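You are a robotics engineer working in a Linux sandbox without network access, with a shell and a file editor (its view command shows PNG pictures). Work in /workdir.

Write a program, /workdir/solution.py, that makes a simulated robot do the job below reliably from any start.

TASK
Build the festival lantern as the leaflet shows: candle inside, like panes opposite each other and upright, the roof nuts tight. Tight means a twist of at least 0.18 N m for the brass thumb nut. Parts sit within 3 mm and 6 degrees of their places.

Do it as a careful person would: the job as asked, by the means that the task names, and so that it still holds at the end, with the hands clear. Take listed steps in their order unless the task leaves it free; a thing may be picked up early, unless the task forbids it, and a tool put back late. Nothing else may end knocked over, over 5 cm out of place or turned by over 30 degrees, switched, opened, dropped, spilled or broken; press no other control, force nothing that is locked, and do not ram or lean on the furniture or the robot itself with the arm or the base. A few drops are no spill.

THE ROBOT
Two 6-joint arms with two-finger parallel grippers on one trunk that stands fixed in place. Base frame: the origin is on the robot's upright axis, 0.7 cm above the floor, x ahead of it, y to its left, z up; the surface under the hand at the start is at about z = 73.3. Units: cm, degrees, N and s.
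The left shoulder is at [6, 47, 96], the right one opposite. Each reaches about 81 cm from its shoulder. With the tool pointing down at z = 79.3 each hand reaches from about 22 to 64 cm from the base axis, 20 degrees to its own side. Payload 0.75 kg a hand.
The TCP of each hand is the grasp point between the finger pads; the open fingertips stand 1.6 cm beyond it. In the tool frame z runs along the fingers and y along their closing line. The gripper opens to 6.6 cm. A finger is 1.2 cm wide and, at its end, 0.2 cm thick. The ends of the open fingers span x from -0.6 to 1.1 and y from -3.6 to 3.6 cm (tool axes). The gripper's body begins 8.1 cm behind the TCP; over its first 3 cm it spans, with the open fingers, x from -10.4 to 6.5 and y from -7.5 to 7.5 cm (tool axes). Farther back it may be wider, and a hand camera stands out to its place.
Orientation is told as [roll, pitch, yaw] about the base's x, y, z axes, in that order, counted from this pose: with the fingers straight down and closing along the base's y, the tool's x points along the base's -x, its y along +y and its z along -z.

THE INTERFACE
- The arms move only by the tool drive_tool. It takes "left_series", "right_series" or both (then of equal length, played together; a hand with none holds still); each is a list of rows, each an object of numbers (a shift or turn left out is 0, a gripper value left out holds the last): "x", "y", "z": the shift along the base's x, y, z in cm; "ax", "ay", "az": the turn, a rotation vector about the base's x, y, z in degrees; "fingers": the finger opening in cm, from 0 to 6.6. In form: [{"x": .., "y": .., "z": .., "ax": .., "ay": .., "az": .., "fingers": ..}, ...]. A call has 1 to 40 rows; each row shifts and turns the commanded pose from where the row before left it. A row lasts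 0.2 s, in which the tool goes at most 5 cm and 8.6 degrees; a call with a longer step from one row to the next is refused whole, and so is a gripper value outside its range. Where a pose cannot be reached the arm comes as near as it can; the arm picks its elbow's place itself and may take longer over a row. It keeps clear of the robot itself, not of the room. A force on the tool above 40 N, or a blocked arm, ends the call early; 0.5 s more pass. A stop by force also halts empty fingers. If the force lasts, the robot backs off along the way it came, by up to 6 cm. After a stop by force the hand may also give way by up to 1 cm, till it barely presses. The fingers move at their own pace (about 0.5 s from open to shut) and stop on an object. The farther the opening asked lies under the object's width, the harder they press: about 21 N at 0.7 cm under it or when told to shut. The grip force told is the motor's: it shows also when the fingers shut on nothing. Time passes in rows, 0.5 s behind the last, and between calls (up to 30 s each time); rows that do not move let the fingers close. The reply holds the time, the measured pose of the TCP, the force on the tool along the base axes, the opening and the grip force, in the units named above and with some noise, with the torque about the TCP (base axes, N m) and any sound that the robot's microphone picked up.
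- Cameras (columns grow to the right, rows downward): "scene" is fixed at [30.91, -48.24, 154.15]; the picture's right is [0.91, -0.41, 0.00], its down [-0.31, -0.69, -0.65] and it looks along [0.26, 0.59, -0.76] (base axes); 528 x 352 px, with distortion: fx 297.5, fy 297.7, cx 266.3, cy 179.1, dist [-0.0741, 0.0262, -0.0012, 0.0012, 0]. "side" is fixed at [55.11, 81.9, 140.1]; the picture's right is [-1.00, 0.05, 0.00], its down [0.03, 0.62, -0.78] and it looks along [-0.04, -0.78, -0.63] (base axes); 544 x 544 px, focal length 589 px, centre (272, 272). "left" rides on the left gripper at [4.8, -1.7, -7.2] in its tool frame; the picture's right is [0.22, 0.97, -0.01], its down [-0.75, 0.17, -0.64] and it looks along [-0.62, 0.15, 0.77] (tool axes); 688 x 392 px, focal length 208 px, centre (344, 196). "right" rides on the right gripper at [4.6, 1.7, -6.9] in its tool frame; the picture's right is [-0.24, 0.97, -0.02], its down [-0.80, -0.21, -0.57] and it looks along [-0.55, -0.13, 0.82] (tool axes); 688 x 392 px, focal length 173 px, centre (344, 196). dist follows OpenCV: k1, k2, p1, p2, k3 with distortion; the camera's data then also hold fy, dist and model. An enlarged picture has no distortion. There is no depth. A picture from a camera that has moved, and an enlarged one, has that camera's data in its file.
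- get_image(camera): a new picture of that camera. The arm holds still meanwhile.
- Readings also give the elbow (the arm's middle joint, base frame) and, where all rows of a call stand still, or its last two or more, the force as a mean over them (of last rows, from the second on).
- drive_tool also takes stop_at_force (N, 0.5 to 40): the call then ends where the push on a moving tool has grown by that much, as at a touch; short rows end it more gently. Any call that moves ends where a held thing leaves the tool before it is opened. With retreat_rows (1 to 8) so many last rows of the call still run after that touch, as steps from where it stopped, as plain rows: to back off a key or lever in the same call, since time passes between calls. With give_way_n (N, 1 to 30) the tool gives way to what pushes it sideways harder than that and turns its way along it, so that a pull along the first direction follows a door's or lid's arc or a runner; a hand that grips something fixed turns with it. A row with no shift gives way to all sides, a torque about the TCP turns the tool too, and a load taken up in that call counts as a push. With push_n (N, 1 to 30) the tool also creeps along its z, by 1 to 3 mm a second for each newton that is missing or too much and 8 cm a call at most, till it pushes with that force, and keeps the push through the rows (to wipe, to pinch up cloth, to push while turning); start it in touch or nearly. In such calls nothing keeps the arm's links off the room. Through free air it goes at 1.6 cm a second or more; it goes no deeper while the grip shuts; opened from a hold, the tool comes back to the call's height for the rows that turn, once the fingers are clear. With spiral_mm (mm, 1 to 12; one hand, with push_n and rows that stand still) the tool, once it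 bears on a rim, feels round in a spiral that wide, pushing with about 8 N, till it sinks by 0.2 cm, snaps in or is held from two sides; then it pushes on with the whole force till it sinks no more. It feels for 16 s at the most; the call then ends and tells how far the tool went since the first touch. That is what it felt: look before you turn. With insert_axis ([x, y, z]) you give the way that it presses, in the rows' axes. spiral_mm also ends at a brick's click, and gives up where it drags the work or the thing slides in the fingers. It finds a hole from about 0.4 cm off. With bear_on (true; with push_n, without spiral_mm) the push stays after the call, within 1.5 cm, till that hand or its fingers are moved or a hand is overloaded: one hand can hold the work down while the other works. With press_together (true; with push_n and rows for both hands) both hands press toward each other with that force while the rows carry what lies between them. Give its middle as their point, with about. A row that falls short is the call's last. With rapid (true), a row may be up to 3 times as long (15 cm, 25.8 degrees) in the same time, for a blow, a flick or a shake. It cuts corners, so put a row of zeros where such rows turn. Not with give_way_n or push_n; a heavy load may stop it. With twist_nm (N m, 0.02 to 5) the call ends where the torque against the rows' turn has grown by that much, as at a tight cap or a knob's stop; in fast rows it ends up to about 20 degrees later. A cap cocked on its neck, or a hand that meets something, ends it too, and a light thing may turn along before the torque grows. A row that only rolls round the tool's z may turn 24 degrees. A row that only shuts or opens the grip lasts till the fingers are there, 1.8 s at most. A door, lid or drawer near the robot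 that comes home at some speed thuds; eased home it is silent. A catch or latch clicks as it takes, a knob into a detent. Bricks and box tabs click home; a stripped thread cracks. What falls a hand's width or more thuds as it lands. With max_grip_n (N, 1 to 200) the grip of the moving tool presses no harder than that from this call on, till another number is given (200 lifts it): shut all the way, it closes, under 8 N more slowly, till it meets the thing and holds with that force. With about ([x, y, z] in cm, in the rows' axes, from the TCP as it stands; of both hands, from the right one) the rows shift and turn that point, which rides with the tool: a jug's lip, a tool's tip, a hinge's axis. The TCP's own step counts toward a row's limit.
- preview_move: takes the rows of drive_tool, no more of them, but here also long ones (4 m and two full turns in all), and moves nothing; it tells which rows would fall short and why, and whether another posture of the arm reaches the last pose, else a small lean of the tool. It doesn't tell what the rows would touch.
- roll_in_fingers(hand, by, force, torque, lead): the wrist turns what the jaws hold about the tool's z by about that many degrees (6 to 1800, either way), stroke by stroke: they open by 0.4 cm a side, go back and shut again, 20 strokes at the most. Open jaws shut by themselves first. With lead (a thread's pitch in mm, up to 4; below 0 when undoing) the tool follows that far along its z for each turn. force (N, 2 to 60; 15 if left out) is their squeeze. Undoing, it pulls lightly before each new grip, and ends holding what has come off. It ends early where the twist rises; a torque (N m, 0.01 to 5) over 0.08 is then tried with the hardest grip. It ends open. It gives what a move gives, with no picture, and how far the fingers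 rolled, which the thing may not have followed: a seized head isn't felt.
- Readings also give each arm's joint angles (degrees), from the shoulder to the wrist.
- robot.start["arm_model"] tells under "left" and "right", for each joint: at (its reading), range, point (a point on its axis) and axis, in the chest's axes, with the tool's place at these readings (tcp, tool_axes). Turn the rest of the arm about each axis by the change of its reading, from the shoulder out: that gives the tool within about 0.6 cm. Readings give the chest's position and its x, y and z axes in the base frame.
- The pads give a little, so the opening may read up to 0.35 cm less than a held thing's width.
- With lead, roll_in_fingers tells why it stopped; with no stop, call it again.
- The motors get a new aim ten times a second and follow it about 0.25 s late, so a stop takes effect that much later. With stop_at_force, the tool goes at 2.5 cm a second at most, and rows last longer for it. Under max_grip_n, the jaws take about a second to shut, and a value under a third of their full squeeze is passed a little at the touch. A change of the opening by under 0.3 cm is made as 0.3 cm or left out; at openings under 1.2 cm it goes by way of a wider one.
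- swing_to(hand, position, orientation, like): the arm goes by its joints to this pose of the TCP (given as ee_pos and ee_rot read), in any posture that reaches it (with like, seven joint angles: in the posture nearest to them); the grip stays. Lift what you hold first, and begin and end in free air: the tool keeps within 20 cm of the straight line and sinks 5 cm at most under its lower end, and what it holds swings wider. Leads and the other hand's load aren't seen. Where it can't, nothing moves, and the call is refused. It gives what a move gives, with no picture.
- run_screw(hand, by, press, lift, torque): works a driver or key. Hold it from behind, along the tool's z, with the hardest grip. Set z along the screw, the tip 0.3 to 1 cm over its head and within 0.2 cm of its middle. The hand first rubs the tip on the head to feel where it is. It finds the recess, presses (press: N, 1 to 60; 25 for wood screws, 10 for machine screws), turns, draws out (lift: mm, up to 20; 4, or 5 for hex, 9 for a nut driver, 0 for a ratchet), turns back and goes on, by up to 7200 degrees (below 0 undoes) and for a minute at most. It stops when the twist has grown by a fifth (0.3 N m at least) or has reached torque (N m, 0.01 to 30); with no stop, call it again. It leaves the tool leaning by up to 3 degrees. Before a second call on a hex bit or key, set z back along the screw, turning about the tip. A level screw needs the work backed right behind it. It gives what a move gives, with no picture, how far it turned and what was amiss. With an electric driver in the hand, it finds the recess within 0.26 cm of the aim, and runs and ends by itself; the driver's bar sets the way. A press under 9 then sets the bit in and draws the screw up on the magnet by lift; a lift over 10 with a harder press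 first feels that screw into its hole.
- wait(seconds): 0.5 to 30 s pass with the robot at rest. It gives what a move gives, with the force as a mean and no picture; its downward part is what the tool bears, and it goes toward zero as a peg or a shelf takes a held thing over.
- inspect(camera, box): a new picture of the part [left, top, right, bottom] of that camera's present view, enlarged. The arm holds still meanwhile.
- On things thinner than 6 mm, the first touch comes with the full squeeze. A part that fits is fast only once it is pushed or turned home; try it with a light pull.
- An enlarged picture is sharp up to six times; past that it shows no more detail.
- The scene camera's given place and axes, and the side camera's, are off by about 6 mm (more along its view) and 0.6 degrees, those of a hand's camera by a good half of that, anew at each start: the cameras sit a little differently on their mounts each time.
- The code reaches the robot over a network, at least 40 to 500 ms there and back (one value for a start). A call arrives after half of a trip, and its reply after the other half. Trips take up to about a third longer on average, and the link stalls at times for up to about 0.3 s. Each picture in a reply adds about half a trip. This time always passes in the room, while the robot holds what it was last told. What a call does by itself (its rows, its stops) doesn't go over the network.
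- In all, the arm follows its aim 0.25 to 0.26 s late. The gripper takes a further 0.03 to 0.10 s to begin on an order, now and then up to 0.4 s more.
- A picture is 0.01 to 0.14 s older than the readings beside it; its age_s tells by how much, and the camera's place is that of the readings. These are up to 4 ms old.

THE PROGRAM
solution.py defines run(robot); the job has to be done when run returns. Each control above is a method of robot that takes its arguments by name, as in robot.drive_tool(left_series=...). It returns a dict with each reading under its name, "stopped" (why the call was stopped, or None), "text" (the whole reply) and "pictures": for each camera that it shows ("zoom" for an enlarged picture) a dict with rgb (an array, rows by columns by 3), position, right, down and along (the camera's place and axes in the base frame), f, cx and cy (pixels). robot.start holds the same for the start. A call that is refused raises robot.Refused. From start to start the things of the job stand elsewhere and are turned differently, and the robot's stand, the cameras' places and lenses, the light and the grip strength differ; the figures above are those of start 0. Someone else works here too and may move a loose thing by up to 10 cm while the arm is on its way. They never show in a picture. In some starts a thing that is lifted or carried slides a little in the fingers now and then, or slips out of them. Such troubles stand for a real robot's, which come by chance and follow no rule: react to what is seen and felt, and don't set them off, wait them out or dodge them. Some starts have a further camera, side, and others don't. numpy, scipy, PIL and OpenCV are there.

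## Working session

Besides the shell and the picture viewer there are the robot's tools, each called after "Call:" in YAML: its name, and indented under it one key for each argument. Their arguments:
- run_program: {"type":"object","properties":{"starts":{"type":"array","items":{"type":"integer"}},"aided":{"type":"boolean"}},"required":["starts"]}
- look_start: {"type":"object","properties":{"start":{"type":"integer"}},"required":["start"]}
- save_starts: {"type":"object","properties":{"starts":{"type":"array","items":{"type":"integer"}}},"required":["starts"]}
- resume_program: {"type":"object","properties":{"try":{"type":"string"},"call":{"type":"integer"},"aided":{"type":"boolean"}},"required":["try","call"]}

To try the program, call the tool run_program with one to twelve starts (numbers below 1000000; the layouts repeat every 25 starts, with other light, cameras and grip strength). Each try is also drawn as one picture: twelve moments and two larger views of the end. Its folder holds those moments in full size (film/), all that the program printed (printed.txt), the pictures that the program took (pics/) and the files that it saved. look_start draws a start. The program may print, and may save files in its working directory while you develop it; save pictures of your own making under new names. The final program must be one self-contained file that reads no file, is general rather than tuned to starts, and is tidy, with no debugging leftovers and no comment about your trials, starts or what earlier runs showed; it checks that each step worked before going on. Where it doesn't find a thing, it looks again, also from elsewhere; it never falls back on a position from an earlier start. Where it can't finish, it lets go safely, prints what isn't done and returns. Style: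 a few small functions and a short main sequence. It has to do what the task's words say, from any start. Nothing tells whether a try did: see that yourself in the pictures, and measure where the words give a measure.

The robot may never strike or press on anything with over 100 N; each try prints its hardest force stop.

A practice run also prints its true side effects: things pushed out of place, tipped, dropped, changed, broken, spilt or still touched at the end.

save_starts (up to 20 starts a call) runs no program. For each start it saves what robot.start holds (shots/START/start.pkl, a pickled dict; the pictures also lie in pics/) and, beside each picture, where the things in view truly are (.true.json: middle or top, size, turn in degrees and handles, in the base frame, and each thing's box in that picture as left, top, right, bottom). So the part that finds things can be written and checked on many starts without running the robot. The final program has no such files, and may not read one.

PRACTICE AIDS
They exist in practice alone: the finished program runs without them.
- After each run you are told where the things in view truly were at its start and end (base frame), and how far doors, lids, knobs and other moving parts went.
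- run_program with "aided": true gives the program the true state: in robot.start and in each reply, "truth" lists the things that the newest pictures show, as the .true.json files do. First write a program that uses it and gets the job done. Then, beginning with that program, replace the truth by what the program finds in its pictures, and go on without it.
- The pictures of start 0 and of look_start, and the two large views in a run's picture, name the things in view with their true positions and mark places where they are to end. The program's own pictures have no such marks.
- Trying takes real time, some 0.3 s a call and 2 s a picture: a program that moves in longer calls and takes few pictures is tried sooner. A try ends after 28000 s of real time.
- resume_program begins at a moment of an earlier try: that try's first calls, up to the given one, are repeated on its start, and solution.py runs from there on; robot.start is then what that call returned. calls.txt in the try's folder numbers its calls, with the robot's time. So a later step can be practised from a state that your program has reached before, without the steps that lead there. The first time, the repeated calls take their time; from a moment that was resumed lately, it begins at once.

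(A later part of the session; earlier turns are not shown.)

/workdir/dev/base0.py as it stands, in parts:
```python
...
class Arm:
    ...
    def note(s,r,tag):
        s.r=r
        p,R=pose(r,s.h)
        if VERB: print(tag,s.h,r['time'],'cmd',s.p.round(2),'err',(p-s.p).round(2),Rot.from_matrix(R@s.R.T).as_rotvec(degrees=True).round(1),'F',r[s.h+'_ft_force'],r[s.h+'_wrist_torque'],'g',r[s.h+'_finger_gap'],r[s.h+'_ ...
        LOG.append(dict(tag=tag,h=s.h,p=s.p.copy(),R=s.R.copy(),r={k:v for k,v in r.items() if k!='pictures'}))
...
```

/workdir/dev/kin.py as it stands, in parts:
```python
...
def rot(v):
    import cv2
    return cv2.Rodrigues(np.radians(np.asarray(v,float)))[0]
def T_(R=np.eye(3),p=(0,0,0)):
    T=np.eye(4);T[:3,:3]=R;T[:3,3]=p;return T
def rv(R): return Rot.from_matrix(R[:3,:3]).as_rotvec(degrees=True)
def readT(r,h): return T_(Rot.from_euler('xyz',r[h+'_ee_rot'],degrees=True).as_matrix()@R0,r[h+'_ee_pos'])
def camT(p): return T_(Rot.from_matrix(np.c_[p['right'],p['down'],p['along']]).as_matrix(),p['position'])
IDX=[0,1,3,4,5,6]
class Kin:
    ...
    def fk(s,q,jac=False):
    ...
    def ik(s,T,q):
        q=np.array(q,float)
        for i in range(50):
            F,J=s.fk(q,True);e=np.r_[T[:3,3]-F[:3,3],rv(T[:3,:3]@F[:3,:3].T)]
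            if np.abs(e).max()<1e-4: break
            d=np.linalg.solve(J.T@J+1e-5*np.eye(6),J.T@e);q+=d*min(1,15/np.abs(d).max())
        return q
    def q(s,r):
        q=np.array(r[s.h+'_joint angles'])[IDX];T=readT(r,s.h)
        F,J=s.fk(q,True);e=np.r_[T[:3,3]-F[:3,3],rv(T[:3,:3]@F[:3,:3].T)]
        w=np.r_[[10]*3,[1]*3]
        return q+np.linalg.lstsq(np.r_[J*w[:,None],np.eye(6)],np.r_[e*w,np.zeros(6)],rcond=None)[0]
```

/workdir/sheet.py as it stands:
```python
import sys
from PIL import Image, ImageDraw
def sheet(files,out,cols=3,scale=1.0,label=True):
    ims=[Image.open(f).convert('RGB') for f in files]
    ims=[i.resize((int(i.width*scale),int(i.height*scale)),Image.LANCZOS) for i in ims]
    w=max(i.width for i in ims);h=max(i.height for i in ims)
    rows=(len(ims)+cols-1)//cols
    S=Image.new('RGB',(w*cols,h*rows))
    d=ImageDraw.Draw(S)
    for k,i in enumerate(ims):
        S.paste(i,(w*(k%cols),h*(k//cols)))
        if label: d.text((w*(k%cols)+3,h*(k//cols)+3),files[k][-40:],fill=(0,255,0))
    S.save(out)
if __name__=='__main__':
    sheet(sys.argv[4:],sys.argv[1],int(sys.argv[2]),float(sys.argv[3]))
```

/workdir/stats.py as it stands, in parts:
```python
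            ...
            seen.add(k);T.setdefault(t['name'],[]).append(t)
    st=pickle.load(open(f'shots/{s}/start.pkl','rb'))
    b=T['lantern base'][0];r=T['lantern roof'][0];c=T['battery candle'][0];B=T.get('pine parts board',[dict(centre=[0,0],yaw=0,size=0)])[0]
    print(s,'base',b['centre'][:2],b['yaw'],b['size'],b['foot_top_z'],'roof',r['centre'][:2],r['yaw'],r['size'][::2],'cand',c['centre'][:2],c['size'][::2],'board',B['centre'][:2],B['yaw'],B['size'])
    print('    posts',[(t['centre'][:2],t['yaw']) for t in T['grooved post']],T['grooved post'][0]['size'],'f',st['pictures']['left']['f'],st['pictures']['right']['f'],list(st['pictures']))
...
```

Call:
run_program:
  starts: [0,1]

```text
start 0: the program ran to its end; ended at 182 s after 124 calls; force stops 0; side effects: none; picture: runs/006_start0/film.png
truly, at the start (base frame, cm): lantern base middle [59.2, 9.7, 80.8], turned -99.0 degrees; grooved post middle [47.3, 45.4, 80.0], turned 91.0 degrees; grooved post middle [54.0, 45.9, 80.0], turned -35.0 degrees; grooved post middle [59.1, 42.8, 80.0], turned -69.0 degrees; grooved post middle [64.3, 43.8, 80.0], turned -117.0 degrees; red lantern pane middle [49.1, 30.9, 79.9], turned -83.0 degrees; yellow lantern pane middle [60.9, 32.2, 79.9], turned -83.0 degrees; red lantern pane middle [55.0, 31.6, 79.9], turned -83.0 degrees; yellow lantern pane middle [66.8, 32.9, 79.9], turned -83.0 degrees; battery candle middle [56.8, -27.2, 76.9], turned 111.0 degrees; lantern roof middle [62.1, -13.7, 76.3], turned -94.0 degrees; brass thumb nut middle [46.4, -4.9, 74.2], turned 81.0 degrees; brass thumb nut middle [47.5, -10.3, 74.2], turned 72.0 degrees; brass thumb nut middle [41.1, -15.6, 74.2], turned 49.0 degrees; brass thumb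 nut middle [47.2, -27.4, 74.2], turned 61.0 degrees; pine parts board middle [57.7, 36.4, 74.8], turned -83.0 degrees
truly, at the end (base frame, cm): lantern base middle [59.2, 9.7, 80.8], turned -99.0 degrees; grooved post middle [47.3, 45.4, 80.0], turned 91.0 degrees; grooved post middle [54.0, 45.9, 80.0], turned -35.0 degrees; grooved post middle [59.1, 42.8, 80.0], turned -69.0 degrees; grooved post middle [64.3, 43.8, 80.0], turned -117.0 degrees; red lantern pane middle [49.1, 30.9, 79.9], turned -83.0 degrees; yellow lantern pane middle [60.9, 32.2, 79.9], turned -83.0 degrees; red lantern pane middle [55.0, 31.6, 79.9], turned -83.0 degrees; yellow lantern pane middle [66.8, 32.9, 79.9], turned -83.0 degrees; battery candle middle [56.8, -27.2, 76.9], turned 111.0 degrees; lantern roof middle [62.1, -13.7, 76.3], turned -94.0 degrees; brass thumb nut middle [46.4, -4.9, 74.2], turned 81.0 degrees; brass thumb nut middle [47.5, -10.3, 74.2], turned 72.0 degrees; brass thumb nut middle [41.1, -15.6, 74.2], turned 49.0 degrees; brass thumb nut middle [47.2, -27.4, 74.2], turned 61.0 degrees; white melon seed dish middle [47.8, -43.1, 75.0], turned 10.0 degrees
taken 127.17154288291931

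start 1: the program ran to its end; ended at 193 s after 124 calls; force stops 0; side effects: none; picture: runs/006_start1/film.png
truly, at the start (base frame, cm): lantern base middle [56.3, 13.0, 81.0], turned -71.0 degrees; grooved post middle [48.2, 44.2, 80.1], turned -89.0 degrees; grooved post middle [53.0, 47.2, 80.1], turned -74.0 degrees; grooved post middle [59.2, 43.3, 80.1], turned -178.0 degrees; grooved post middle [64.9, 44.3, 80.1], turned 173.0 degrees; red lantern pane middle [48.0, 31.3, 80.0], turned -83.0 degrees; yellow lantern pane middle [60.5, 32.8, 80.0], turned -83.0 degrees; red lantern pane middle [54.2, 32.0, 80.0], turned -83.0 degrees; yellow lantern pane middle [66.7, 33.5, 80.0], turned -83.0 degrees; battery candle middle [52.4, -22.2, 76.8], turned 133.0 degrees; lantern roof middle [67.7, -13.3, 76.2], turned -82.0 degrees; brass thumb nut middle [46.1, -6.7, 74.0], turned 106.0 degrees; brass thumb nut middle [49.2, -11.2, 74.0], turned 110.0 degrees; brass thumb nut middle [44.4, -17.2, 74.0], turned 128.0 degrees; brass thumb nut middle [44.1, -24.1, 74.0], turned 62.0 degrees; pine parts board middle [57.0, 37.1, 74.6], turned -83.0 degrees
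truly, at the end (base frame, cm): lantern base middle [56.3, 13.0, 81.0], turned -71.0 degrees; grooved post middle [48.2, 44.2, 80.1], turned -89.0 degrees; grooved post middle [53.0, 47.2, 80.1], turned -74.0 degrees; grooved post middle [59.2, 43.3, 80.1], turned -178.0 degrees; grooved post middle [64.9, 44.3, 80.1], turned 173.0 degrees; red lantern pane middle [48.0, 31.3, 80.0], turned -83.0 degrees; yellow lantern pane middle [60.5, 32.8, 80.0], turned -83.0 degrees; red lantern pane middle [54.2, 32.0, 80.0], turned -83.0 degrees; yellow lantern pane middle [66.7, 33.5, 80.0], turned -83.0 degrees; battery candle middle [52.4, -22.2, 76.8], turned 133.0 degrees; lantern roof middle [67.7, -13.3, 76.2], turned -82.0 degrees; brass thumb nut middle [46.1, -6.7, 74.0], turned 106.0 degrees; brass thumb nut middle [49.2, -11.2, 74.0], turned 110.0 degrees; brass thumb nut middle [44.4, -17.2, 74.0], turned 128.0 degrees; brass thumb nut middle [44.1, -24.1, 74.0], turned 62.0 degrees; white melon seed dish middle [52.7, -43.5, 74.9], turned -23.0 degrees
taken 134.42492294311523
```

```bash
cd /workdir; ls runs; python3 sheet.py /tmp/s.png 3 0.8 $(ls runs/006_start0/pics/*left.png | sed -n '2,40p' | awk 'NR%3==0')
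```

```text
003_start4
004_start0
005_start0
006_start0
006_start1
```

View /tmp/s.png

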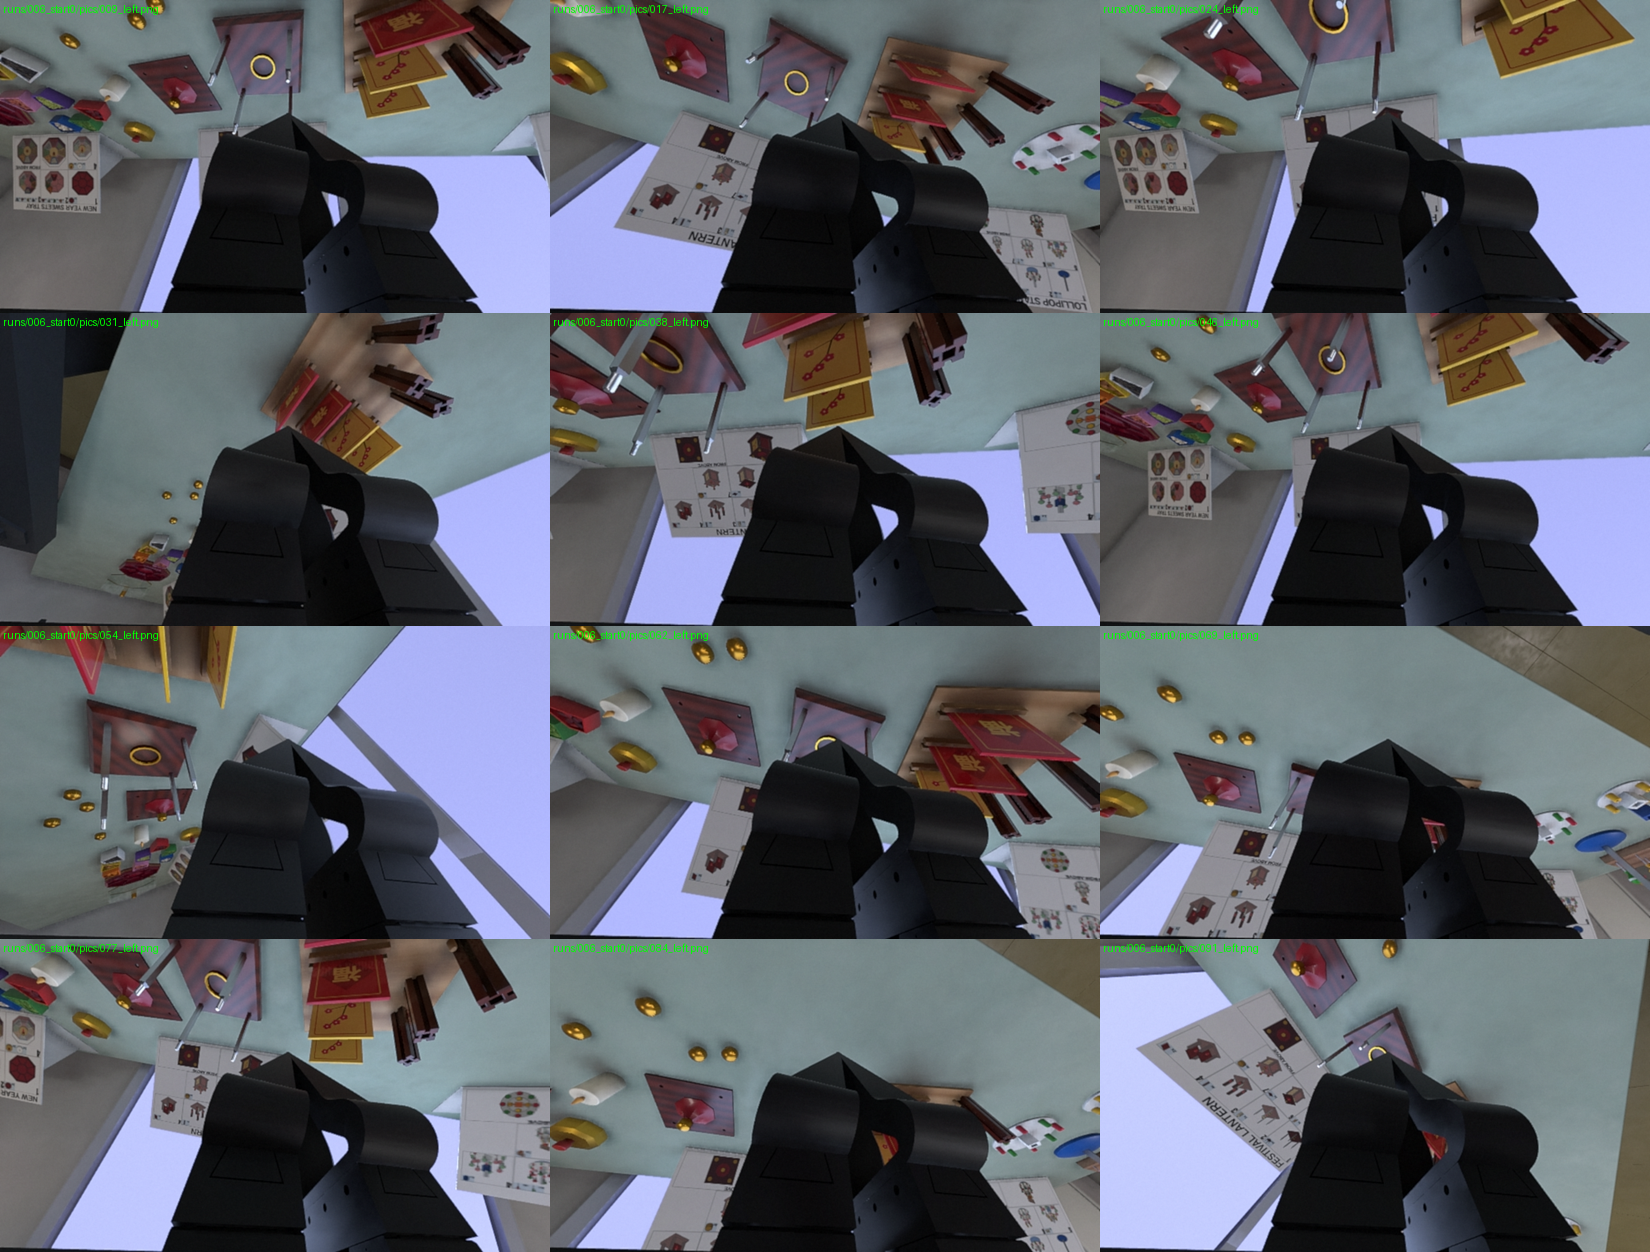

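```bash
cd /workdir; cat > dev/sfm.py <<'E'
import sys;sys.path.insert(0,'/workdir/dev')
from kin import *
import pickle,cv2,scipy.sparse as sp,scipy.sparse.linalg as spl
np.set_printoptions(suppress=True,precision=2,linewidth=170)
run=sys.argv[1]
L=pickle.load(open(run+'/log.pkl','rb'));st=L[0]['start'];V=[l for l in L if 'pic' in l]
masks={}
for h in('left','right'):
    m=np.percentile([v['pic']['rgb'].max(2) for v in V if v['h']==h],70,axis=0)>75
    masks[h]=cv2.erode(m.astype(np.uint8),np.ones((13,13)))
sift=cv2.SIFT_create(contrastThreshold=0.015)
F=[]
for v in V:
    p=v['pic'];g=cv2.resize(cv2.cvtColor(p['rgb'],cv2.COLOR_RGB2GRAY),None,fx=2,fy=2,interpolation=cv2.INTER_CUBIC)
    k,d=sift.detectAndCompute(g,cv2.resize(masks[v['h']],None,fx=2,fy=2))
    u=(np.array([a.pt for a in k])+.25)/2
    F.append(((u-[p['cx'],p['cy']])/p['f'],np.sqrt(d/d.sum(1)[:,None])))
C=[camT(v['pic']) for v in V]
par={}
def find(a):
    while par.setdefault(a,a)!=a: a=par[a]
    return a
bf=cv2.BFMatcher()
for i in range(len(V)):
    for j in range(i):
        m=[a for a,b in bf.knnMatch(F[i][1],F[j][1],k=2) if a.distance<.7*b.distance]
        if len(m)<15: continue
        a=F[i][0][[x.queryIdx for x in m]];b=F[j][0][[x.trainIdx for x in m]]
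        E,inl=cv2.findEssentialMat(a,b,np.eye(3),cv2.RANSAC,.999,.7/200)
        if inl.sum()<12: continue
        for x,o in zip(m,inl[:,0]):
            if o: par[find((i,x.queryIdx))]=find((j,x.trainIdx))
tr={}
for a in list(par): tr.setdefault(find(a),[]).append(a)
X=[];obs=[]
for t in tr.values():
    if len(t)<4 or len({a for a,b in t})<len(t): continue
    A=np.zeros((3,3));b=np.zeros(3)
    for i,k in t:
        d=C[i][:3,:3]@np.r_[F[i][0][k],1];d/=np.linalg.norm(d);P=np.eye(3)-np.outer(d,d);A+=P;b+=P@C[i][:3,3]
    if np.linalg.eigvalsh(A)[0]<.01: continue
    x=np.linalg.solve(A,b)
    if min((x-C[i][:3,3])@C[i][:3,2] for i,k in t)<5: continue
    obs+=[(i,len(X),*F[i][0][k]) for i,k in t];X.append(x)
X=np.array(X);obs=np.array(obs);ci=obs[:,0].astype(int);pi=obs[:,1].astype(int);uv=obs[:,2:]
print(len(X),len(obs),np.bincount(ci))
C0=np.array(C);C=C0.copy();n=len(C)
for it in range(40):
    d=X[pi]-C[ci,:3,3];R=C[ci,:3,:3];c=np.einsum('nij,ni->nj',R,d);c[:,2]=np.maximum(c[:,2],1)
    r=(c[:,:2]/c[:,2:]-uv)*200
    D=np.zeros((len(r),2,3));D[:,0,0]=D[:,1,1]=1/c[:,2];D[:,:,2]=-c[:,:2]/c[:,2:]**2
    JX=200*np.einsum('nak,nik->nai',D,R);Jw=np.cross(JX,d[:,None,:])*np.pi/180
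    s=max(.5,20*.75**it);w=1/np.sqrt(1+(r**2).sum(1)/s**2)/s
    vals=np.concatenate([-JX,Jw,JX],2)*w[:,None,None]
    cols=np.concatenate([ci[:,None]*6+np.arange(6),n*6+pi[:,None]*3+np.arange(3)],1)[:,None,:].repeat(2,1)
    J=sp.csr_matrix((vals.ravel(),(np.arange(2*len(r)).repeat(9),cols.ravel())),shape=(2*len(r),n*6+X.size))
    pr=np.r_[np.array([np.r_[a[:3,3]-b[:3,3],rv(a[:3,:3]@b[:3,:3].T)] for a,b in zip(C,C0)]).ravel(),np.zeros(X.size)]
    pw=np.r_[np.tile([1,1,1,.1,.1,.1],n),np.full(X.size,1e-3)]
    dx=-spl.spsolve((J.T@J+sp.diags(pw)).tocsc(),J.T@(r*w[:,None]).ravel()+pw*pr)
    X+=dx[n*6:].reshape(-1,3)
    for i in range(n): C[i,:3,3]+=dx[6*i:6*i+3];C[i,:3,:3]=rot(dx[6*i+3:6*i+6])@C[i,:3,:3]
e=np.linalg.norm(r,axis=1);print('med',np.median(e),(e<1).mean())
pickle.dump(dict(C=C,C0=C0,X=X,ci=ci[e<1.2],pi=pi[e<1.2],uv=uv[e<1.2]),open(run+'/sfm.pkl','wb'))
for i in range(0,n,3):
    print(V[i]['h'][0],np.array(V[i]['r'][V[i]['h']+'_joint angles'])[IDX],C[i,:3,3]-C0[i,:3,3],rv(C[i,:3,:3]@C0[i,:3,:3].T))
E
time python3 dev/sfm.py runs/006_start0;  python3 dev/sfm.py runs/006_start1 | head -4
```

```text
1643 11123 [185 187 214 161 255 367 366 365 163 320  40  36 294 291 158 255 309 201 292 279  21 268  20 221  96  98 184 331 227 215 196 206 162 153 275 288 327 344   7  62 264  36
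 265 282 317  94  53  28   0   0  92 228  80 289 108 115 111 204 100  18]
med 0.20805032502234788 0.9048817764991459
l [ 37.3   6.2 105.3  -0.9  64.5  43.5] [0.97 0.11 0.23] [-0.51  0.99  6.92]
l [47.5 22.1 77.9  0.5 84.  51.2] [ 0.65 -0.1   0.19] [0.79 0.18 6.91]
l [39.5  6.1 94.1 -0.4 71.2 10.7] [0.33 0.07 0.29] [-0.6   1.47  6.78]
l [34.  12.8 82.2  1.2 78.3  6.7] [ 0.42 -0.14  0.44] [-0.43  1.43  6.75]
l [24.8  5.1 96.6  0.4 77.1 -9. ] [ 0.7  -0.04  0.26] [0.05 0.81 6.88]
l [27.7 17.5 87.8 -3.3 42.8 18.1] [ 0.63 -0.4   0.56] [-4.19  2.7   5.58]
l [ 55.5   5.4  98.  -13.7  46.9  97. ] [0.53 0.69 0.26] [-3.62  2.99  5.52]
l [44.6 12.4 93.7  1.7 44.5 57.8] [0.55 0.18 0.58] [-2.76  3.84  5.49]
l [ 21.6  29.   62.2   1.2  78.1 -47.5] [ 0.34 -0.3   0.51] [-1.12  1.21  6.7 ]
l [46.8 10.1 94.2 -3.5 60.2 53.1] [0.54 0.12 0.33] [-1.66  2.    6.58]
l [  4.9   3.7  98.2   1.2  70.2 -46. ] [ 0.92 -0.08  0.17] [-1.31  0.83  6.82]
l [27.6 26.3 76.7  6.6 45.3  1.3] [ 0.46 -0.49  0.66] [-3.6   3.61  5.33]
r [47.8  4.6 95.5  0.5 76.4 24.9] [-0.95  0.43 -0.97] [-0.83 -2.14 -1.63]
r [ 30.8  29.2  60.6   0.3  92.4 -19.4] [-0.98 -0.08 -0.48] [-1.01 -1.95 -1.76]
r [ 15.    3.9  96.2  -2.6  71.  -26.3] [-1.42 -0.25 -0.4 ] [-1.12 -1.81 -1.64]
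r [  8.4  25.4  65.5   0.3  92.1 -42.8] [-1.63 -0.56 -0.3 ] [-1.11 -1.82 -1.75]
r [ 11.9  25.8  73.9   8.2  49.1 -80.5] [0. 0. 0.] [0. 0. 0.]
r [52.4 15.8 87.8  7.5 52.3 38.7] [-0.43  0.5  -1.  ] [-0.75 -2.17 -1.65]
r [ 39.7   7.6  96.2   7.5  49.9 -34.2] [-0.93  0.45 -0.38] [-0.92 -2.12 -1.74]
r [51.3 26.9 65.  -1.3 76.5 20.3] [-0.45  0.43 -0.88] [-0.81 -2.22 -1.78]
1903 12526 [ 82  60 301  97 300 366 294 290 198 373  40  80 203 198 190 311 252 231 297 305  84 428  33 429 124 119 288 431 470 289  22  23 261 254 168 335 215 250 135 151 199 109
 435 452 226 182 149  32   7   3 196 254 202 205  86  93 250 276 155  38]
med 0.21419563220309346 0.9128213316302092
l [ 37.4   6.3 106.1  -1.   63.6  43.4] [-0.52 -0.26 -0.05] [-0.51  1.16 -2.07]
real	2m4.547s
user	2m37.422s
sys	0m3.585s
```

```bash
cd /workdir; cat > dev/fitkin.py <<'E'
import sys;sys.path.insert(0,'/workdir/dev')
from kin import *
import pickle
from scipy.optimize import least_squares
np.set_printoptions(suppress=True,precision=2,linewidth=170)
def grav(K,q):
    T,J=K.fk(q,True);A,P=K.A,K.P
    pts=[(1,(P[1]+P[2])/2,.8),(2,(P[2]+P[4])/2,.7),(4,P[4]+(T[:3,3]-P[4])*.4,.7)]
    return np.array([sum(m*A[j]@np.cross(x-P[j],[0,0,-.0981]) for k,x,m in pts if k>=j or (j==3 and k==4)) for j in range(6)],float)
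for run in sys.argv[1:]:
    L=pickle.load(open(run+'/log.pkl','rb'));st=L[0]['start'];V=[l for l in L if 'pic' in l]
    S=pickle.load(open(run+'/sfm.pkl','rb'));C=S['C'];C0=S['C0'];cnt=np.bincount(S['ci'],minlength=len(C))
    ok=[i for i in range(len(C)) if cnt[i]>75]
    K={h:Kin(st,h) for h in('left','right')}
    Q=[K[v['h']].q(v['r']) for v in V];G=[grav(K[v['h']],q) for v,q in zip(V,Q)]
    M=[np.linalg.inv(K[v['h']].fk(q))@c for v,q,c in zip(V,Q,C0)]
    Qc=[K[v['h']].ik(T_(v['R'],v['p']),q) for v,q in zip(V,Q)]
    def res(x,use):
        out=[]
        for i in ok:
            h=V[i]['h'];y=x[7:].reshape(2,-1)[int(h=='right')]
            q=Q[i]+y[:6]+use[0]*y[12:18]*G[i]+use[1]*y[18:24]*np.tanh(G[i]/.05)+use[2]*y[24:30]*np.sign(Q[i]-Q[i-1])
            T=K[h].fk(q)@T_(rot(y[9:12]),y[6:9])@M[i]
            R=rot(x[3:6]);c=np.array([50,0,90]);p=R@(C[i,:3,3]-c)*(1+x[6]*.01)+c+x[:3]
            out.append(np.r_[(p-T[:3,3])*10,rv(R@C[i,:3,:3]@T[:3,:3].T)*10])
        return np.array(out)
    pw=np.r_[[.1]*7,np.tile(np.r_[[1]*5,.2,[3]*6,[1]*18],2)]
    for use in([0,0,0],[1,0,0],[1,1,0],[1,1,1]):
        o=least_squares(lambda x:np.r_[res(x,use).ravel(),x*pw],np.zeros(67),loss='soft_l1',max_nfev=12)
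        r=res(o.x,use);print(run,use,'rms mm,0.1deg',r.std(0),'glob',o.x[:7])
        if use[0]==0 or use[2]:
          for y in o.x[7:].reshape(2,-1): print('  off',y[:6],'mount',y[6:12],*(['\n    sag',y[12:18],'play',y[18:24],'dir',y[24:]] if use[0] else []))
E
time python3 dev/fitkin.py runs/006_start0 runs/006_start1
```

```text
runs/006_start0 [0, 0, 0] rms mm,0.1deg [0.55 0.56 0.8  0.53 0.64 0.47] glob [-0.26  0.57 -0.01  0.43  1.46  2.64 -1.49]
  off [-0.45  0.09 -0.08  0.46  1.49  4.65] mount [ 0.08 -0.19 -0.45 -0.01  0.71 -4.33]
  off [ 0.73  0.04  0.38 -0.71 -0.62 -0.08] mount [-0.45 -0.36  0.51  0.02  0.02 -0.06]
runs/006_start0 [1, 0, 0] rms mm,0.1deg [1.23 1.38 1.34 1.27 0.86 0.56] glob [ 0.06  0.39 -0.28  0.28  0.95  1.7  -0.58]
runs/006_start0 [1, 1, 0] rms mm,0.1deg [3.12 3.02 1.92 4.64 2.62 1.52] glob [ 0.37  0.29 -0.16  0.23  0.65  0.28 -0.15]
runs/006_start0 [1, 1, 1] rms mm,0.1deg [3.2  3.1  1.96 4.51 2.57 1.69] glob [ 0.4   0.28 -0.15  0.21  0.62  0.26 -0.15]
  off [-1.12  0.16 -0.03  0.87  0.49  2.97] mount [-0.4   0.3  -0.34 -0.02  0.49 -2.93] 
    sag [-0.    0.05 -0.15  0.03  0.04  0.  ] play [-0.    0.16 -0.03  0.37  0.33 -0.  ] dir [-0.03 -0.02  0.07 -0.02  0.04  0.  ]
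  off [-0.47 -0.01 -0.   -0.89 -0.4   0.5 ] mount [ 0.28  0.71  0.58  0.73 -0.4   0.47] 
    sag [-0.    0.02  0.    0.02 -0.01 -0.  ] play [-0.   -0.01 -0.    0.24 -0.11  0.  ] dir [ 0.    0.01  0.03  0.06  0.09 -0.06]
runs/006_start1 [0, 0, 0] rms mm,0.1deg [0.35 0.26 0.36 0.58 0.5  0.29] glob [ 0.44  0.73 -0.19 -0.1   0.08 -0.03  1.15]
  off [-1.01 -0.39 -0.04  1.26  0.76 -4.64] mount [ 0.3   0.18  0.55  0.07  0.43 -1.06]
  off [-0.    0.   -0.53  1.54 -1.26 -2.17] mount [-0.38 -0.23  0.09  0.04  0.15  0.58]
runs/006_start1 [1, 0, 0] rms mm,0.1deg [0.33 0.26 0.37 0.52 0.5  0.27] glob [ 0.43  0.74 -0.2  -0.1   0.08 -0.01  1.18]
runs/006_start1 [1, 1, 0] rms mm,0.1deg [0.35 0.26 0.34 0.5  0.46 0.27] glob [ 0.45  0.77 -0.2  -0.08  0.07 -0.02  1.17]
runs/006_start1 [1, 1, 1] rms mm,0.1deg [0.36 0.26 0.35 0.5  0.51 0.95] glob [ 0.46  0.74 -0.25 -0.12  0.05 -0.03  1.16]
  off [-1.02 -0.24  0.1   1.24  0.6  -3.04] mount [0.29 0.2  0.57 0.07 0.39 0.44] 
    sag [-0.    0.02 -0.04  0.03 -0.12 -0.  ] play [-0.   -0.24  0.1  -0.01  0.07  0.  ] dir [-0.01 -0.01 -0.    0.01 -0.    0.1 ]
  off [ 0.01  0.05 -0.09  1.5  -1.34 -1.69] mount [-0.37 -0.22  0.12  0.02  0.16  0.13] 
    sag [-0.   -0.01 -0.11 -0.01  0.06 -0.  ] play [ 0.    0.05 -0.09  0.08  0.06 -0.  ] dir [ 0.   -0.01 -0.03 -0.   -0.03 -0.01]
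real	0m38.740s
user	0m47.004s
sys	0m0.104s
```

```bash
cd /workdir; sed -i "s/,loss='soft_l1',max_nfev=12)/,method='lm',max_nfev=500)/; s/for use in(\[0,0,0\],\[1,0,0\],\[1,1,0\],\[1,1,1\])/for use in([0,0,0],[1,0,0],[1,1,1])/" dev/fitkin.py; export OMP_NUM_THREADS=1; time (python3 dev/fitkin.py runs/006_start0 > /tmp/o0 & python3 dev/fitkin.py runs/006_start1; wait; cat /tmp/o0)
```

```text
runs/006_start1 [0, 0, 0] rms mm,0.1deg [0.35 0.26 0.38 0.55 0.5  0.29] glob [ 0.43  0.73 -0.21 -0.09  0.12 -0.02  1.15]
  off [-1.02 -0.36 -0.04  1.28  0.75 -3.57] mount [0.3  0.18 0.53 0.06 0.44 0.02]
  off [-0.02  0.01 -0.51  1.56 -1.28 -1.61] mount [-0.37 -0.22  0.09  0.03  0.17 -0.01]
runs/006_start1 [1, 0, 0] rms mm,0.1deg [0.34 0.26 0.37 0.5  0.48 0.28] glob [ 0.44  0.76 -0.21 -0.08  0.11 -0.01  1.17]
runs/006_start1 [1, 1, 1] rms mm,0.1deg [0.35 0.26 0.36 0.45 0.45 0.27] glob [ 0.45  0.76 -0.2  -0.08  0.08 -0.01  1.16]
  off [-1.03 -0.28  0.13  1.27  0.72 -3.58] mount [0.3  0.19 0.54 0.05 0.43 0.02] 
    sag [ 0.    0.03 -0.09  0.1  -0.12  0.  ] play [ 0.   -0.28  0.13 -0.    0.05  0.  ] dir [-0.   -0.01 -0.    0.01 -0.    0.01]
  off [-0.01  0.02 -0.11  1.55 -1.29 -1.6 ] mount [-0.37 -0.22  0.11  0.03  0.18 -0.01] 
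    sag [ 0.   -0.   -0.12 -0.04  0.13  0.  ] play [ 0.    0.02 -0.11  0.07  0.03  0.  ] dir [-0.   -0.03 -0.03 -0.01 -0.02 -0.01]
runs/006_start0 [0, 0, 0] rms mm,0.1deg [0.3  0.44 0.7  0.45 0.57 0.43] glob [-0.23  0.81  0.09  0.36  1.37  2.6  -1.32]
  off [-0.65 -0.16  0.13  0.5   1.42  8.73] mount [ 0.11 -0.05 -0.46 -0.01  0.7  -0.04]
  off [ 0.75  0.34 -0.09 -0.81 -0.46 -0.06] mount [-0.45 -0.16  0.4   0.07 -0.02 -0.  ]
runs/006_start0 [1, 0, 0] rms mm,0.1deg [0.3  0.45 0.7  0.44 0.55 0.43] glob [-0.22  0.81  0.09  0.36  1.36  2.61 -1.31]
runs/006_start0 [1, 1, 1] rms mm,0.1deg [0.31 0.45 0.69 0.44 0.52 0.43] glob [-0.22  0.82  0.09  0.36  1.36  2.62 -1.32]
  off [-0.66 -0.09  0.03  0.5   1.43  8.74] mount [ 0.11 -0.05 -0.45 -0.01  0.7  -0.04] 
    sag [ 0.    0.    0.02 -0.27 -0.01  0.  ] play [ 0.   -0.09  0.03  0.01 -0.01  0.  ] dir [-0.   -0.   -0.    0.   -0.01  0.  ]
  off [ 0.76  0.21 -0.   -0.82 -0.5  -0.07] mount [-0.45 -0.17  0.41  0.07 -0.01 -0.  ] 
    sag [ 0.   -0.01 -0.04 -0.01  0.3   0.  ] play [ 0.    0.21 -0.    0.    0.01  0.  ] dir [-0.01 -0.   -0.   -0.01  0.02 -0.  ]
real	0m9.786s
user	0m18.233s
sys	0m0.100s
```

```bash
cd /workdir; cat > dev/tru.py <<'E'
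import json,glob,pickle,numpy as np
def truth(s):
    T={};seen=set()
    for f in glob.glob(f'/workdir/shots/{s%25}/pics/*.true.json')+glob.glob(f'/workdir/shots/{s%25+25}/pics/*.true.json'):
        for t in json.load(open(f))['things']:
            k=(t['name'],tuple(t['centre']))
            if k in seen: continue
            seen.add(k);n=t['name'];n={'lantern base':'base','grooved post':'post','red lantern pane':'red','yellow lantern pane':'yellow','battery candle':'candle','lantern roof':'roof','brass thumb nut':'nut'}.get(n,n)
            T.setdefault(n,[]).append(t)
    return T
E
cat > /tmp/b.py <<'E'
import sys;sys.path.insert(0,'/workdir/dev')
from tru import *;import cv2
tiles=[]
for s in range(25):
    T=truth(s);st=pickle.load(open(f'shots/{s}/start.pkl','rb'));z=T['base'][0]['foot_top_z'][0]
    k=2.8;xs=95-np.arange(int(80*k))/k;ys=65-np.arange(int(130*k))/k
    P=np.stack(np.broadcast_arrays(xs[:,None],ys[None],z),-1)
    p=st['pictures']['side'];d=P-p['position'];zz=d@p['along']
    im=cv2.remap(p['rgb'],(p['cx']+p['f']*(d@p['right'])/zz).astype('f4'),(p['cy']+p['f']*(d@p['down'])/zz).astype('f4'),1)
    p=st['pictures']['scene'];d=P-p['position'];zz=d@p['along']
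    im2=cv2.remap(p['rgb'],(p['cx']+p['f']*(d@p['right'])/zz).astype('f4'),(p['cy']+p['f']*(d@p['down'])/zz).astype('f4'),1)
    im=np.where((im.min(2)>im2.min(2))[...,None],im,im2)[...,::-1].copy()
    px=lambda x,y:(int((65-y)*k),int((95-x)*k))
    for n,l in T.items():
        for t in l:
            a=np.radians(t['yaw']);u=np.array([np.cos(a),np.sin(a)])*t['size'][0]/2;v=np.array([-np.sin(a),np.cos(a)])*t['size'][1]/2;c=np.array(t['centre'][:2])
            cv2.polylines(im,[np.array([px(*(c+i*u+j*v)) for i,j in((1,1),(1,-1),(-1,-1),(-1,1))])],True,(0,255,255))
    for y in(47,-47):
        for r in(50,): cv2.circle(im,px(6,y),int(r*k),(0,255,0))
    cv2.line(im,px(30,65),px(30,-65),(255,0,255))
    cv2.putText(im,str(s),(5,20),0,.7,(0,0,255),2);tiles.append(im)
    D=[]
    for t in T['red']+T['yellow']:
        a=np.radians(t['yaw']);c=np.array(t['centre'][:2])-[6,47];D.append((round(abs(c@[-np.sin(a),np.cos(a)]),1).item(),round(c@[np.cos(a),np.sin(a)],1).item(),round(np.linalg.norm(c),1).item()))
    print(s,max(D),end='; ')
cv2.imwrite('/tmp/s.png',np.vstack([np.hstack(tiles[i*5:i*5+5]) for i in range(5)]))
E
python3 /tmp/b.py
```

```text
0 (58.6, 21.4, 62.4); 1 (58.6, 20.8, 62.2); 2 (53.2, 22.1, 57.6); 3 (59.4, 12.4, 60.7); 4 (43.6, 47.5, 64.4); 5 (46.0, 32.0, 56.0); 6 (54.9, 17.8, 57.7); 7 (50.6, -9.5, 51.5); 8 (56.3, 11.1, 57.4); 9 (54.9, -6.3, 55.2); 10 (53.3, 11.2, 54.4); 11 (51.6, 42.6, 66.9); 12 (56.6, 23.2, 61.2); 13 (55.7, 6.2, 56.0); 14 (59.7, 22.1, 63.7); 15 (55.1, 26.9, 61.3); 16 (60.7, 10.4, 61.6); 17 (65.9, 18.2, 68.3); 18 (59.8, 23.0, 64.1); 19 (55.7, 27.1, 61.9); 20 (62.7, 7.5, 63.1); 21 (52.0, 17.5, 54.9); 22 (54.8, 29.9, 62.4); 23 (58.2, 26.8, 64.0); 24 (63.8, 11.1, 64.8); 
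```

View /tmp/s.png

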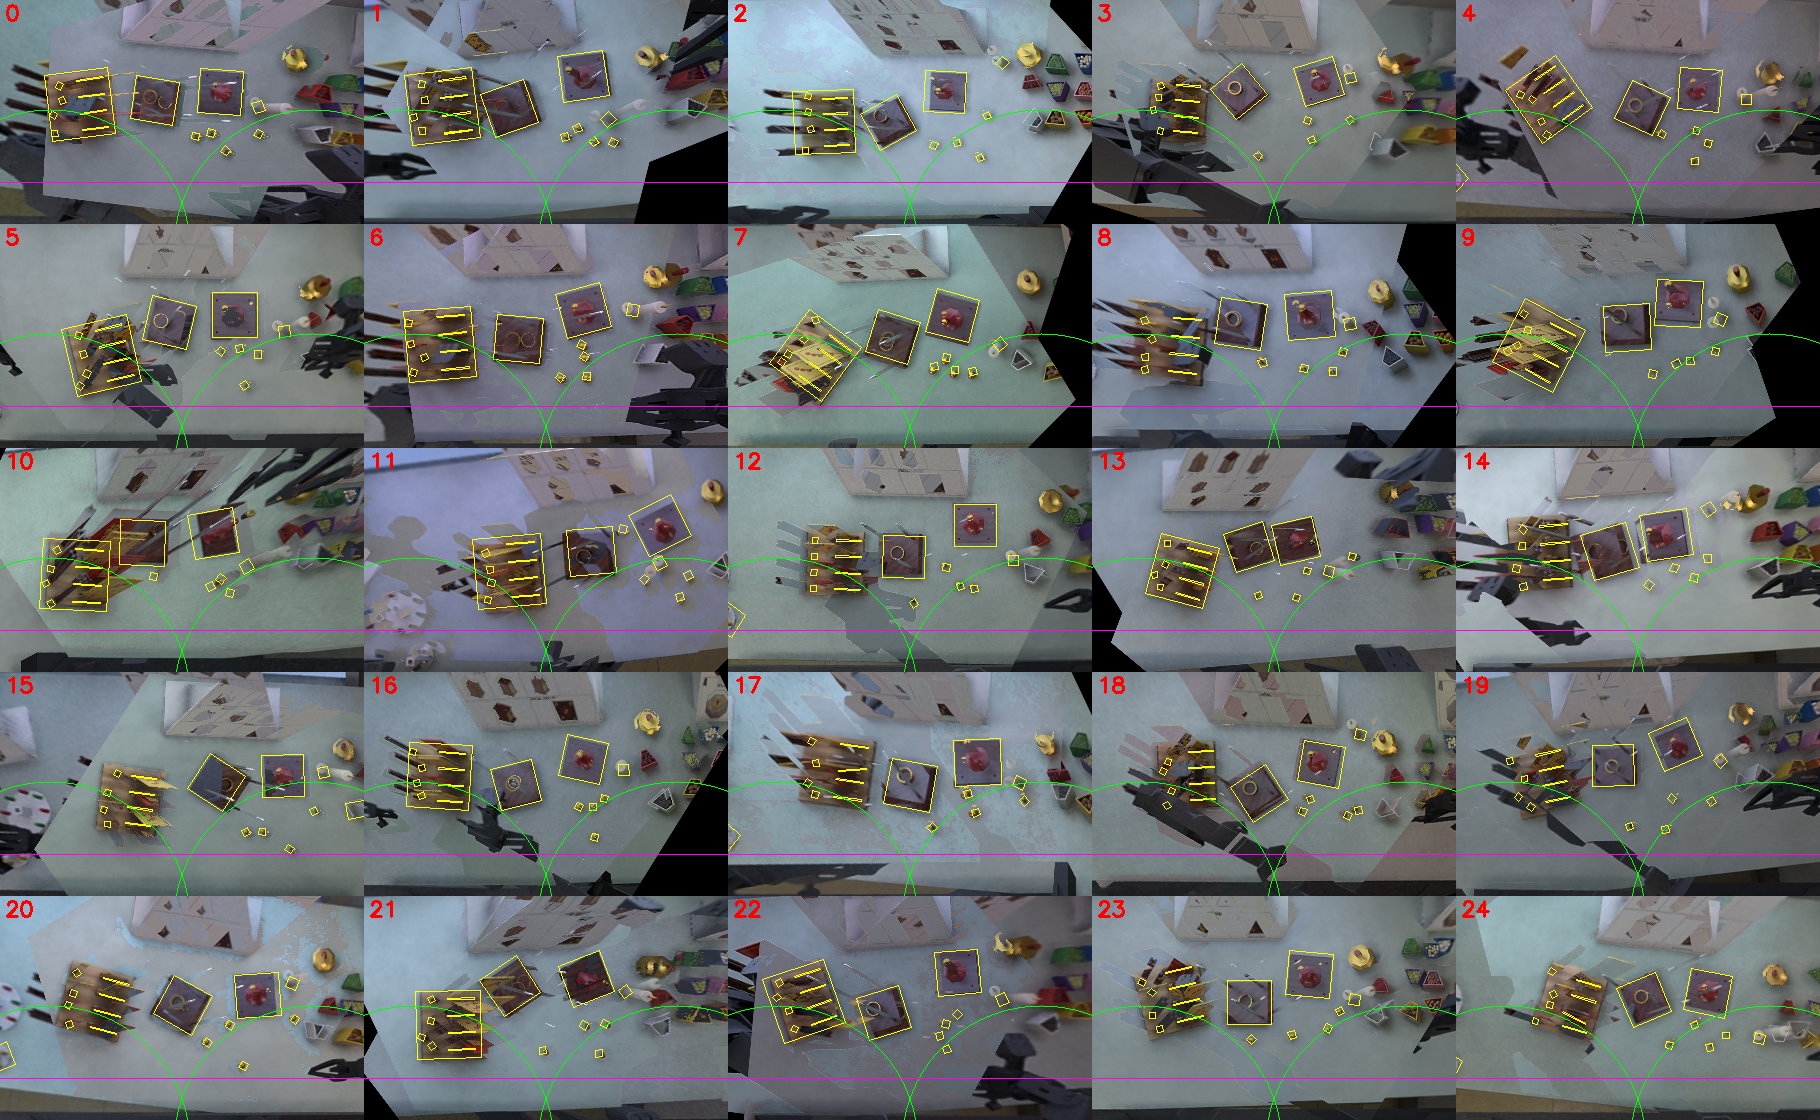

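```bash
cd /workdir; cat > /tmp/c.py <<'E'
import sys;sys.path.insert(0,'/workdir/dev');sys.argv=sys.argv[:1]
from fitkin import *
for run in('runs/006_start0','runs/006_start1'):
  L=pickle.load(open(run+'/log.pkl','rb'));st=L[0]['start']
  for h in('left','right'):
    K=Kin(st,h);V=[l for l in L[1:] if l['h']==h]
    Q=np.array([K.q(v['r']) for v in V]);C=np.array([K.ik(T_(v['R'],v['p']),q) for v,q in zip(V,Q)]);G=np.array([grav(K,q) for q in Q])[1:]
    d=np.diff(Q,axis=0);e=(C-Q)[1:]
    print(run,h,'after swing',(C-Q)[0])
    for j in range(6):
        m=abs(d[:,j])>.5;s=np.sign(d[m,j]);g=G[m,j]-G[m,j].mean()
        A=np.c_[np.ones(m.sum()),s,g,s*g] if j in(1,2,4) else np.c_[np.ones(m.sum()),s]
        c=np.linalg.lstsq(A,e[m,j],rcond=None)[0];print('  ',j,c,'res %.2f'%np.std(e[m,j]-A@c),'g %.1f %.1f'%(G[m,j].mean(),g.std()))
E
python3 /tmp/c.py
```

```text
runs/006_start0 left after swing [ 0.14 -1.78  0.17  0.05 -0.12 -0.04]
   0 [0.03 0.07] res 0.14 g 0.0 0.0
   1 [-0.75  0.48  0.05 -0.16] res 0.34 g 5.6 0.9
   2 [-0.55  0.41 -1.2   0.08] res 0.31 g 3.2 0.1
   3 [0.05 0.06] res 0.25 g 0.0 0.0
   4 [-0.1   0.19  0.13  0.54] res 0.30 g 0.1 0.1
   5 [0.17 0.24] res 0.24 g 0.0 0.0
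runs/006_start0 right after swing [-0.25 -1.   -0.    0.16 -0.13 -0.02]
   0 [ 0.11 -0.02] res 0.10 g 0.0 0.0
   1 [-0.62  0.6  -0.04 -0.02] res 0.36 g 5.6 0.9
   2 [-0.73  0.51  0.65  0.43] res 0.24 g 3.2 0.1
   3 [-0.07  0.1 ] res 0.19 g -0.0 0.0
   4 [-0.09  0.24 -1.07  0.26] res 0.20 g 0.1 0.1
   5 [0.21 0.15] res 0.17 g 0.0 0.0
runs/006_start1 left after swing [ 0.12 -0.15 -0.85  0.02 -0.33 -0.4 ]
   0 [-0.01  0.09] res 0.20 g 0.0 0.0
   1 [-0.79  0.61 -0.07 -0.15] res 0.34 g 5.6 0.9
   2 [-0.51  0.3   0.36  0.39] res 0.45 g 3.2 0.1
   3 [0.12 0.14] res 0.30 g 0.0 0.0
   4 [-0.09  0.14 -1.35  0.1 ] res 0.38 g 0.1 0.1
   5 [0.14 0.19] res 0.32 g 0.0 0.0
runs/006_start1 right after swing [-0.27 -1.03 -0.05  0.1  -0.19 -0.29]
   0 [0.13 0.04] res 0.20 g 0.0 0.0
   1 [-0.55  0.51  0.01 -0.11] res 0.34 g 5.6 0.9
   2 [-0.71  0.35 -0.64  0.83] res 0.46 g 3.2 0.1
   3 [-0.02  0.16] res 0.21 g -0.0 0.0
   4 [-0.08  0.15  0.55  1.49] res 0.32 g 0.1 0.1
   5 [0.17 0.2 ] res 0.26 g 0.0 0.0
```

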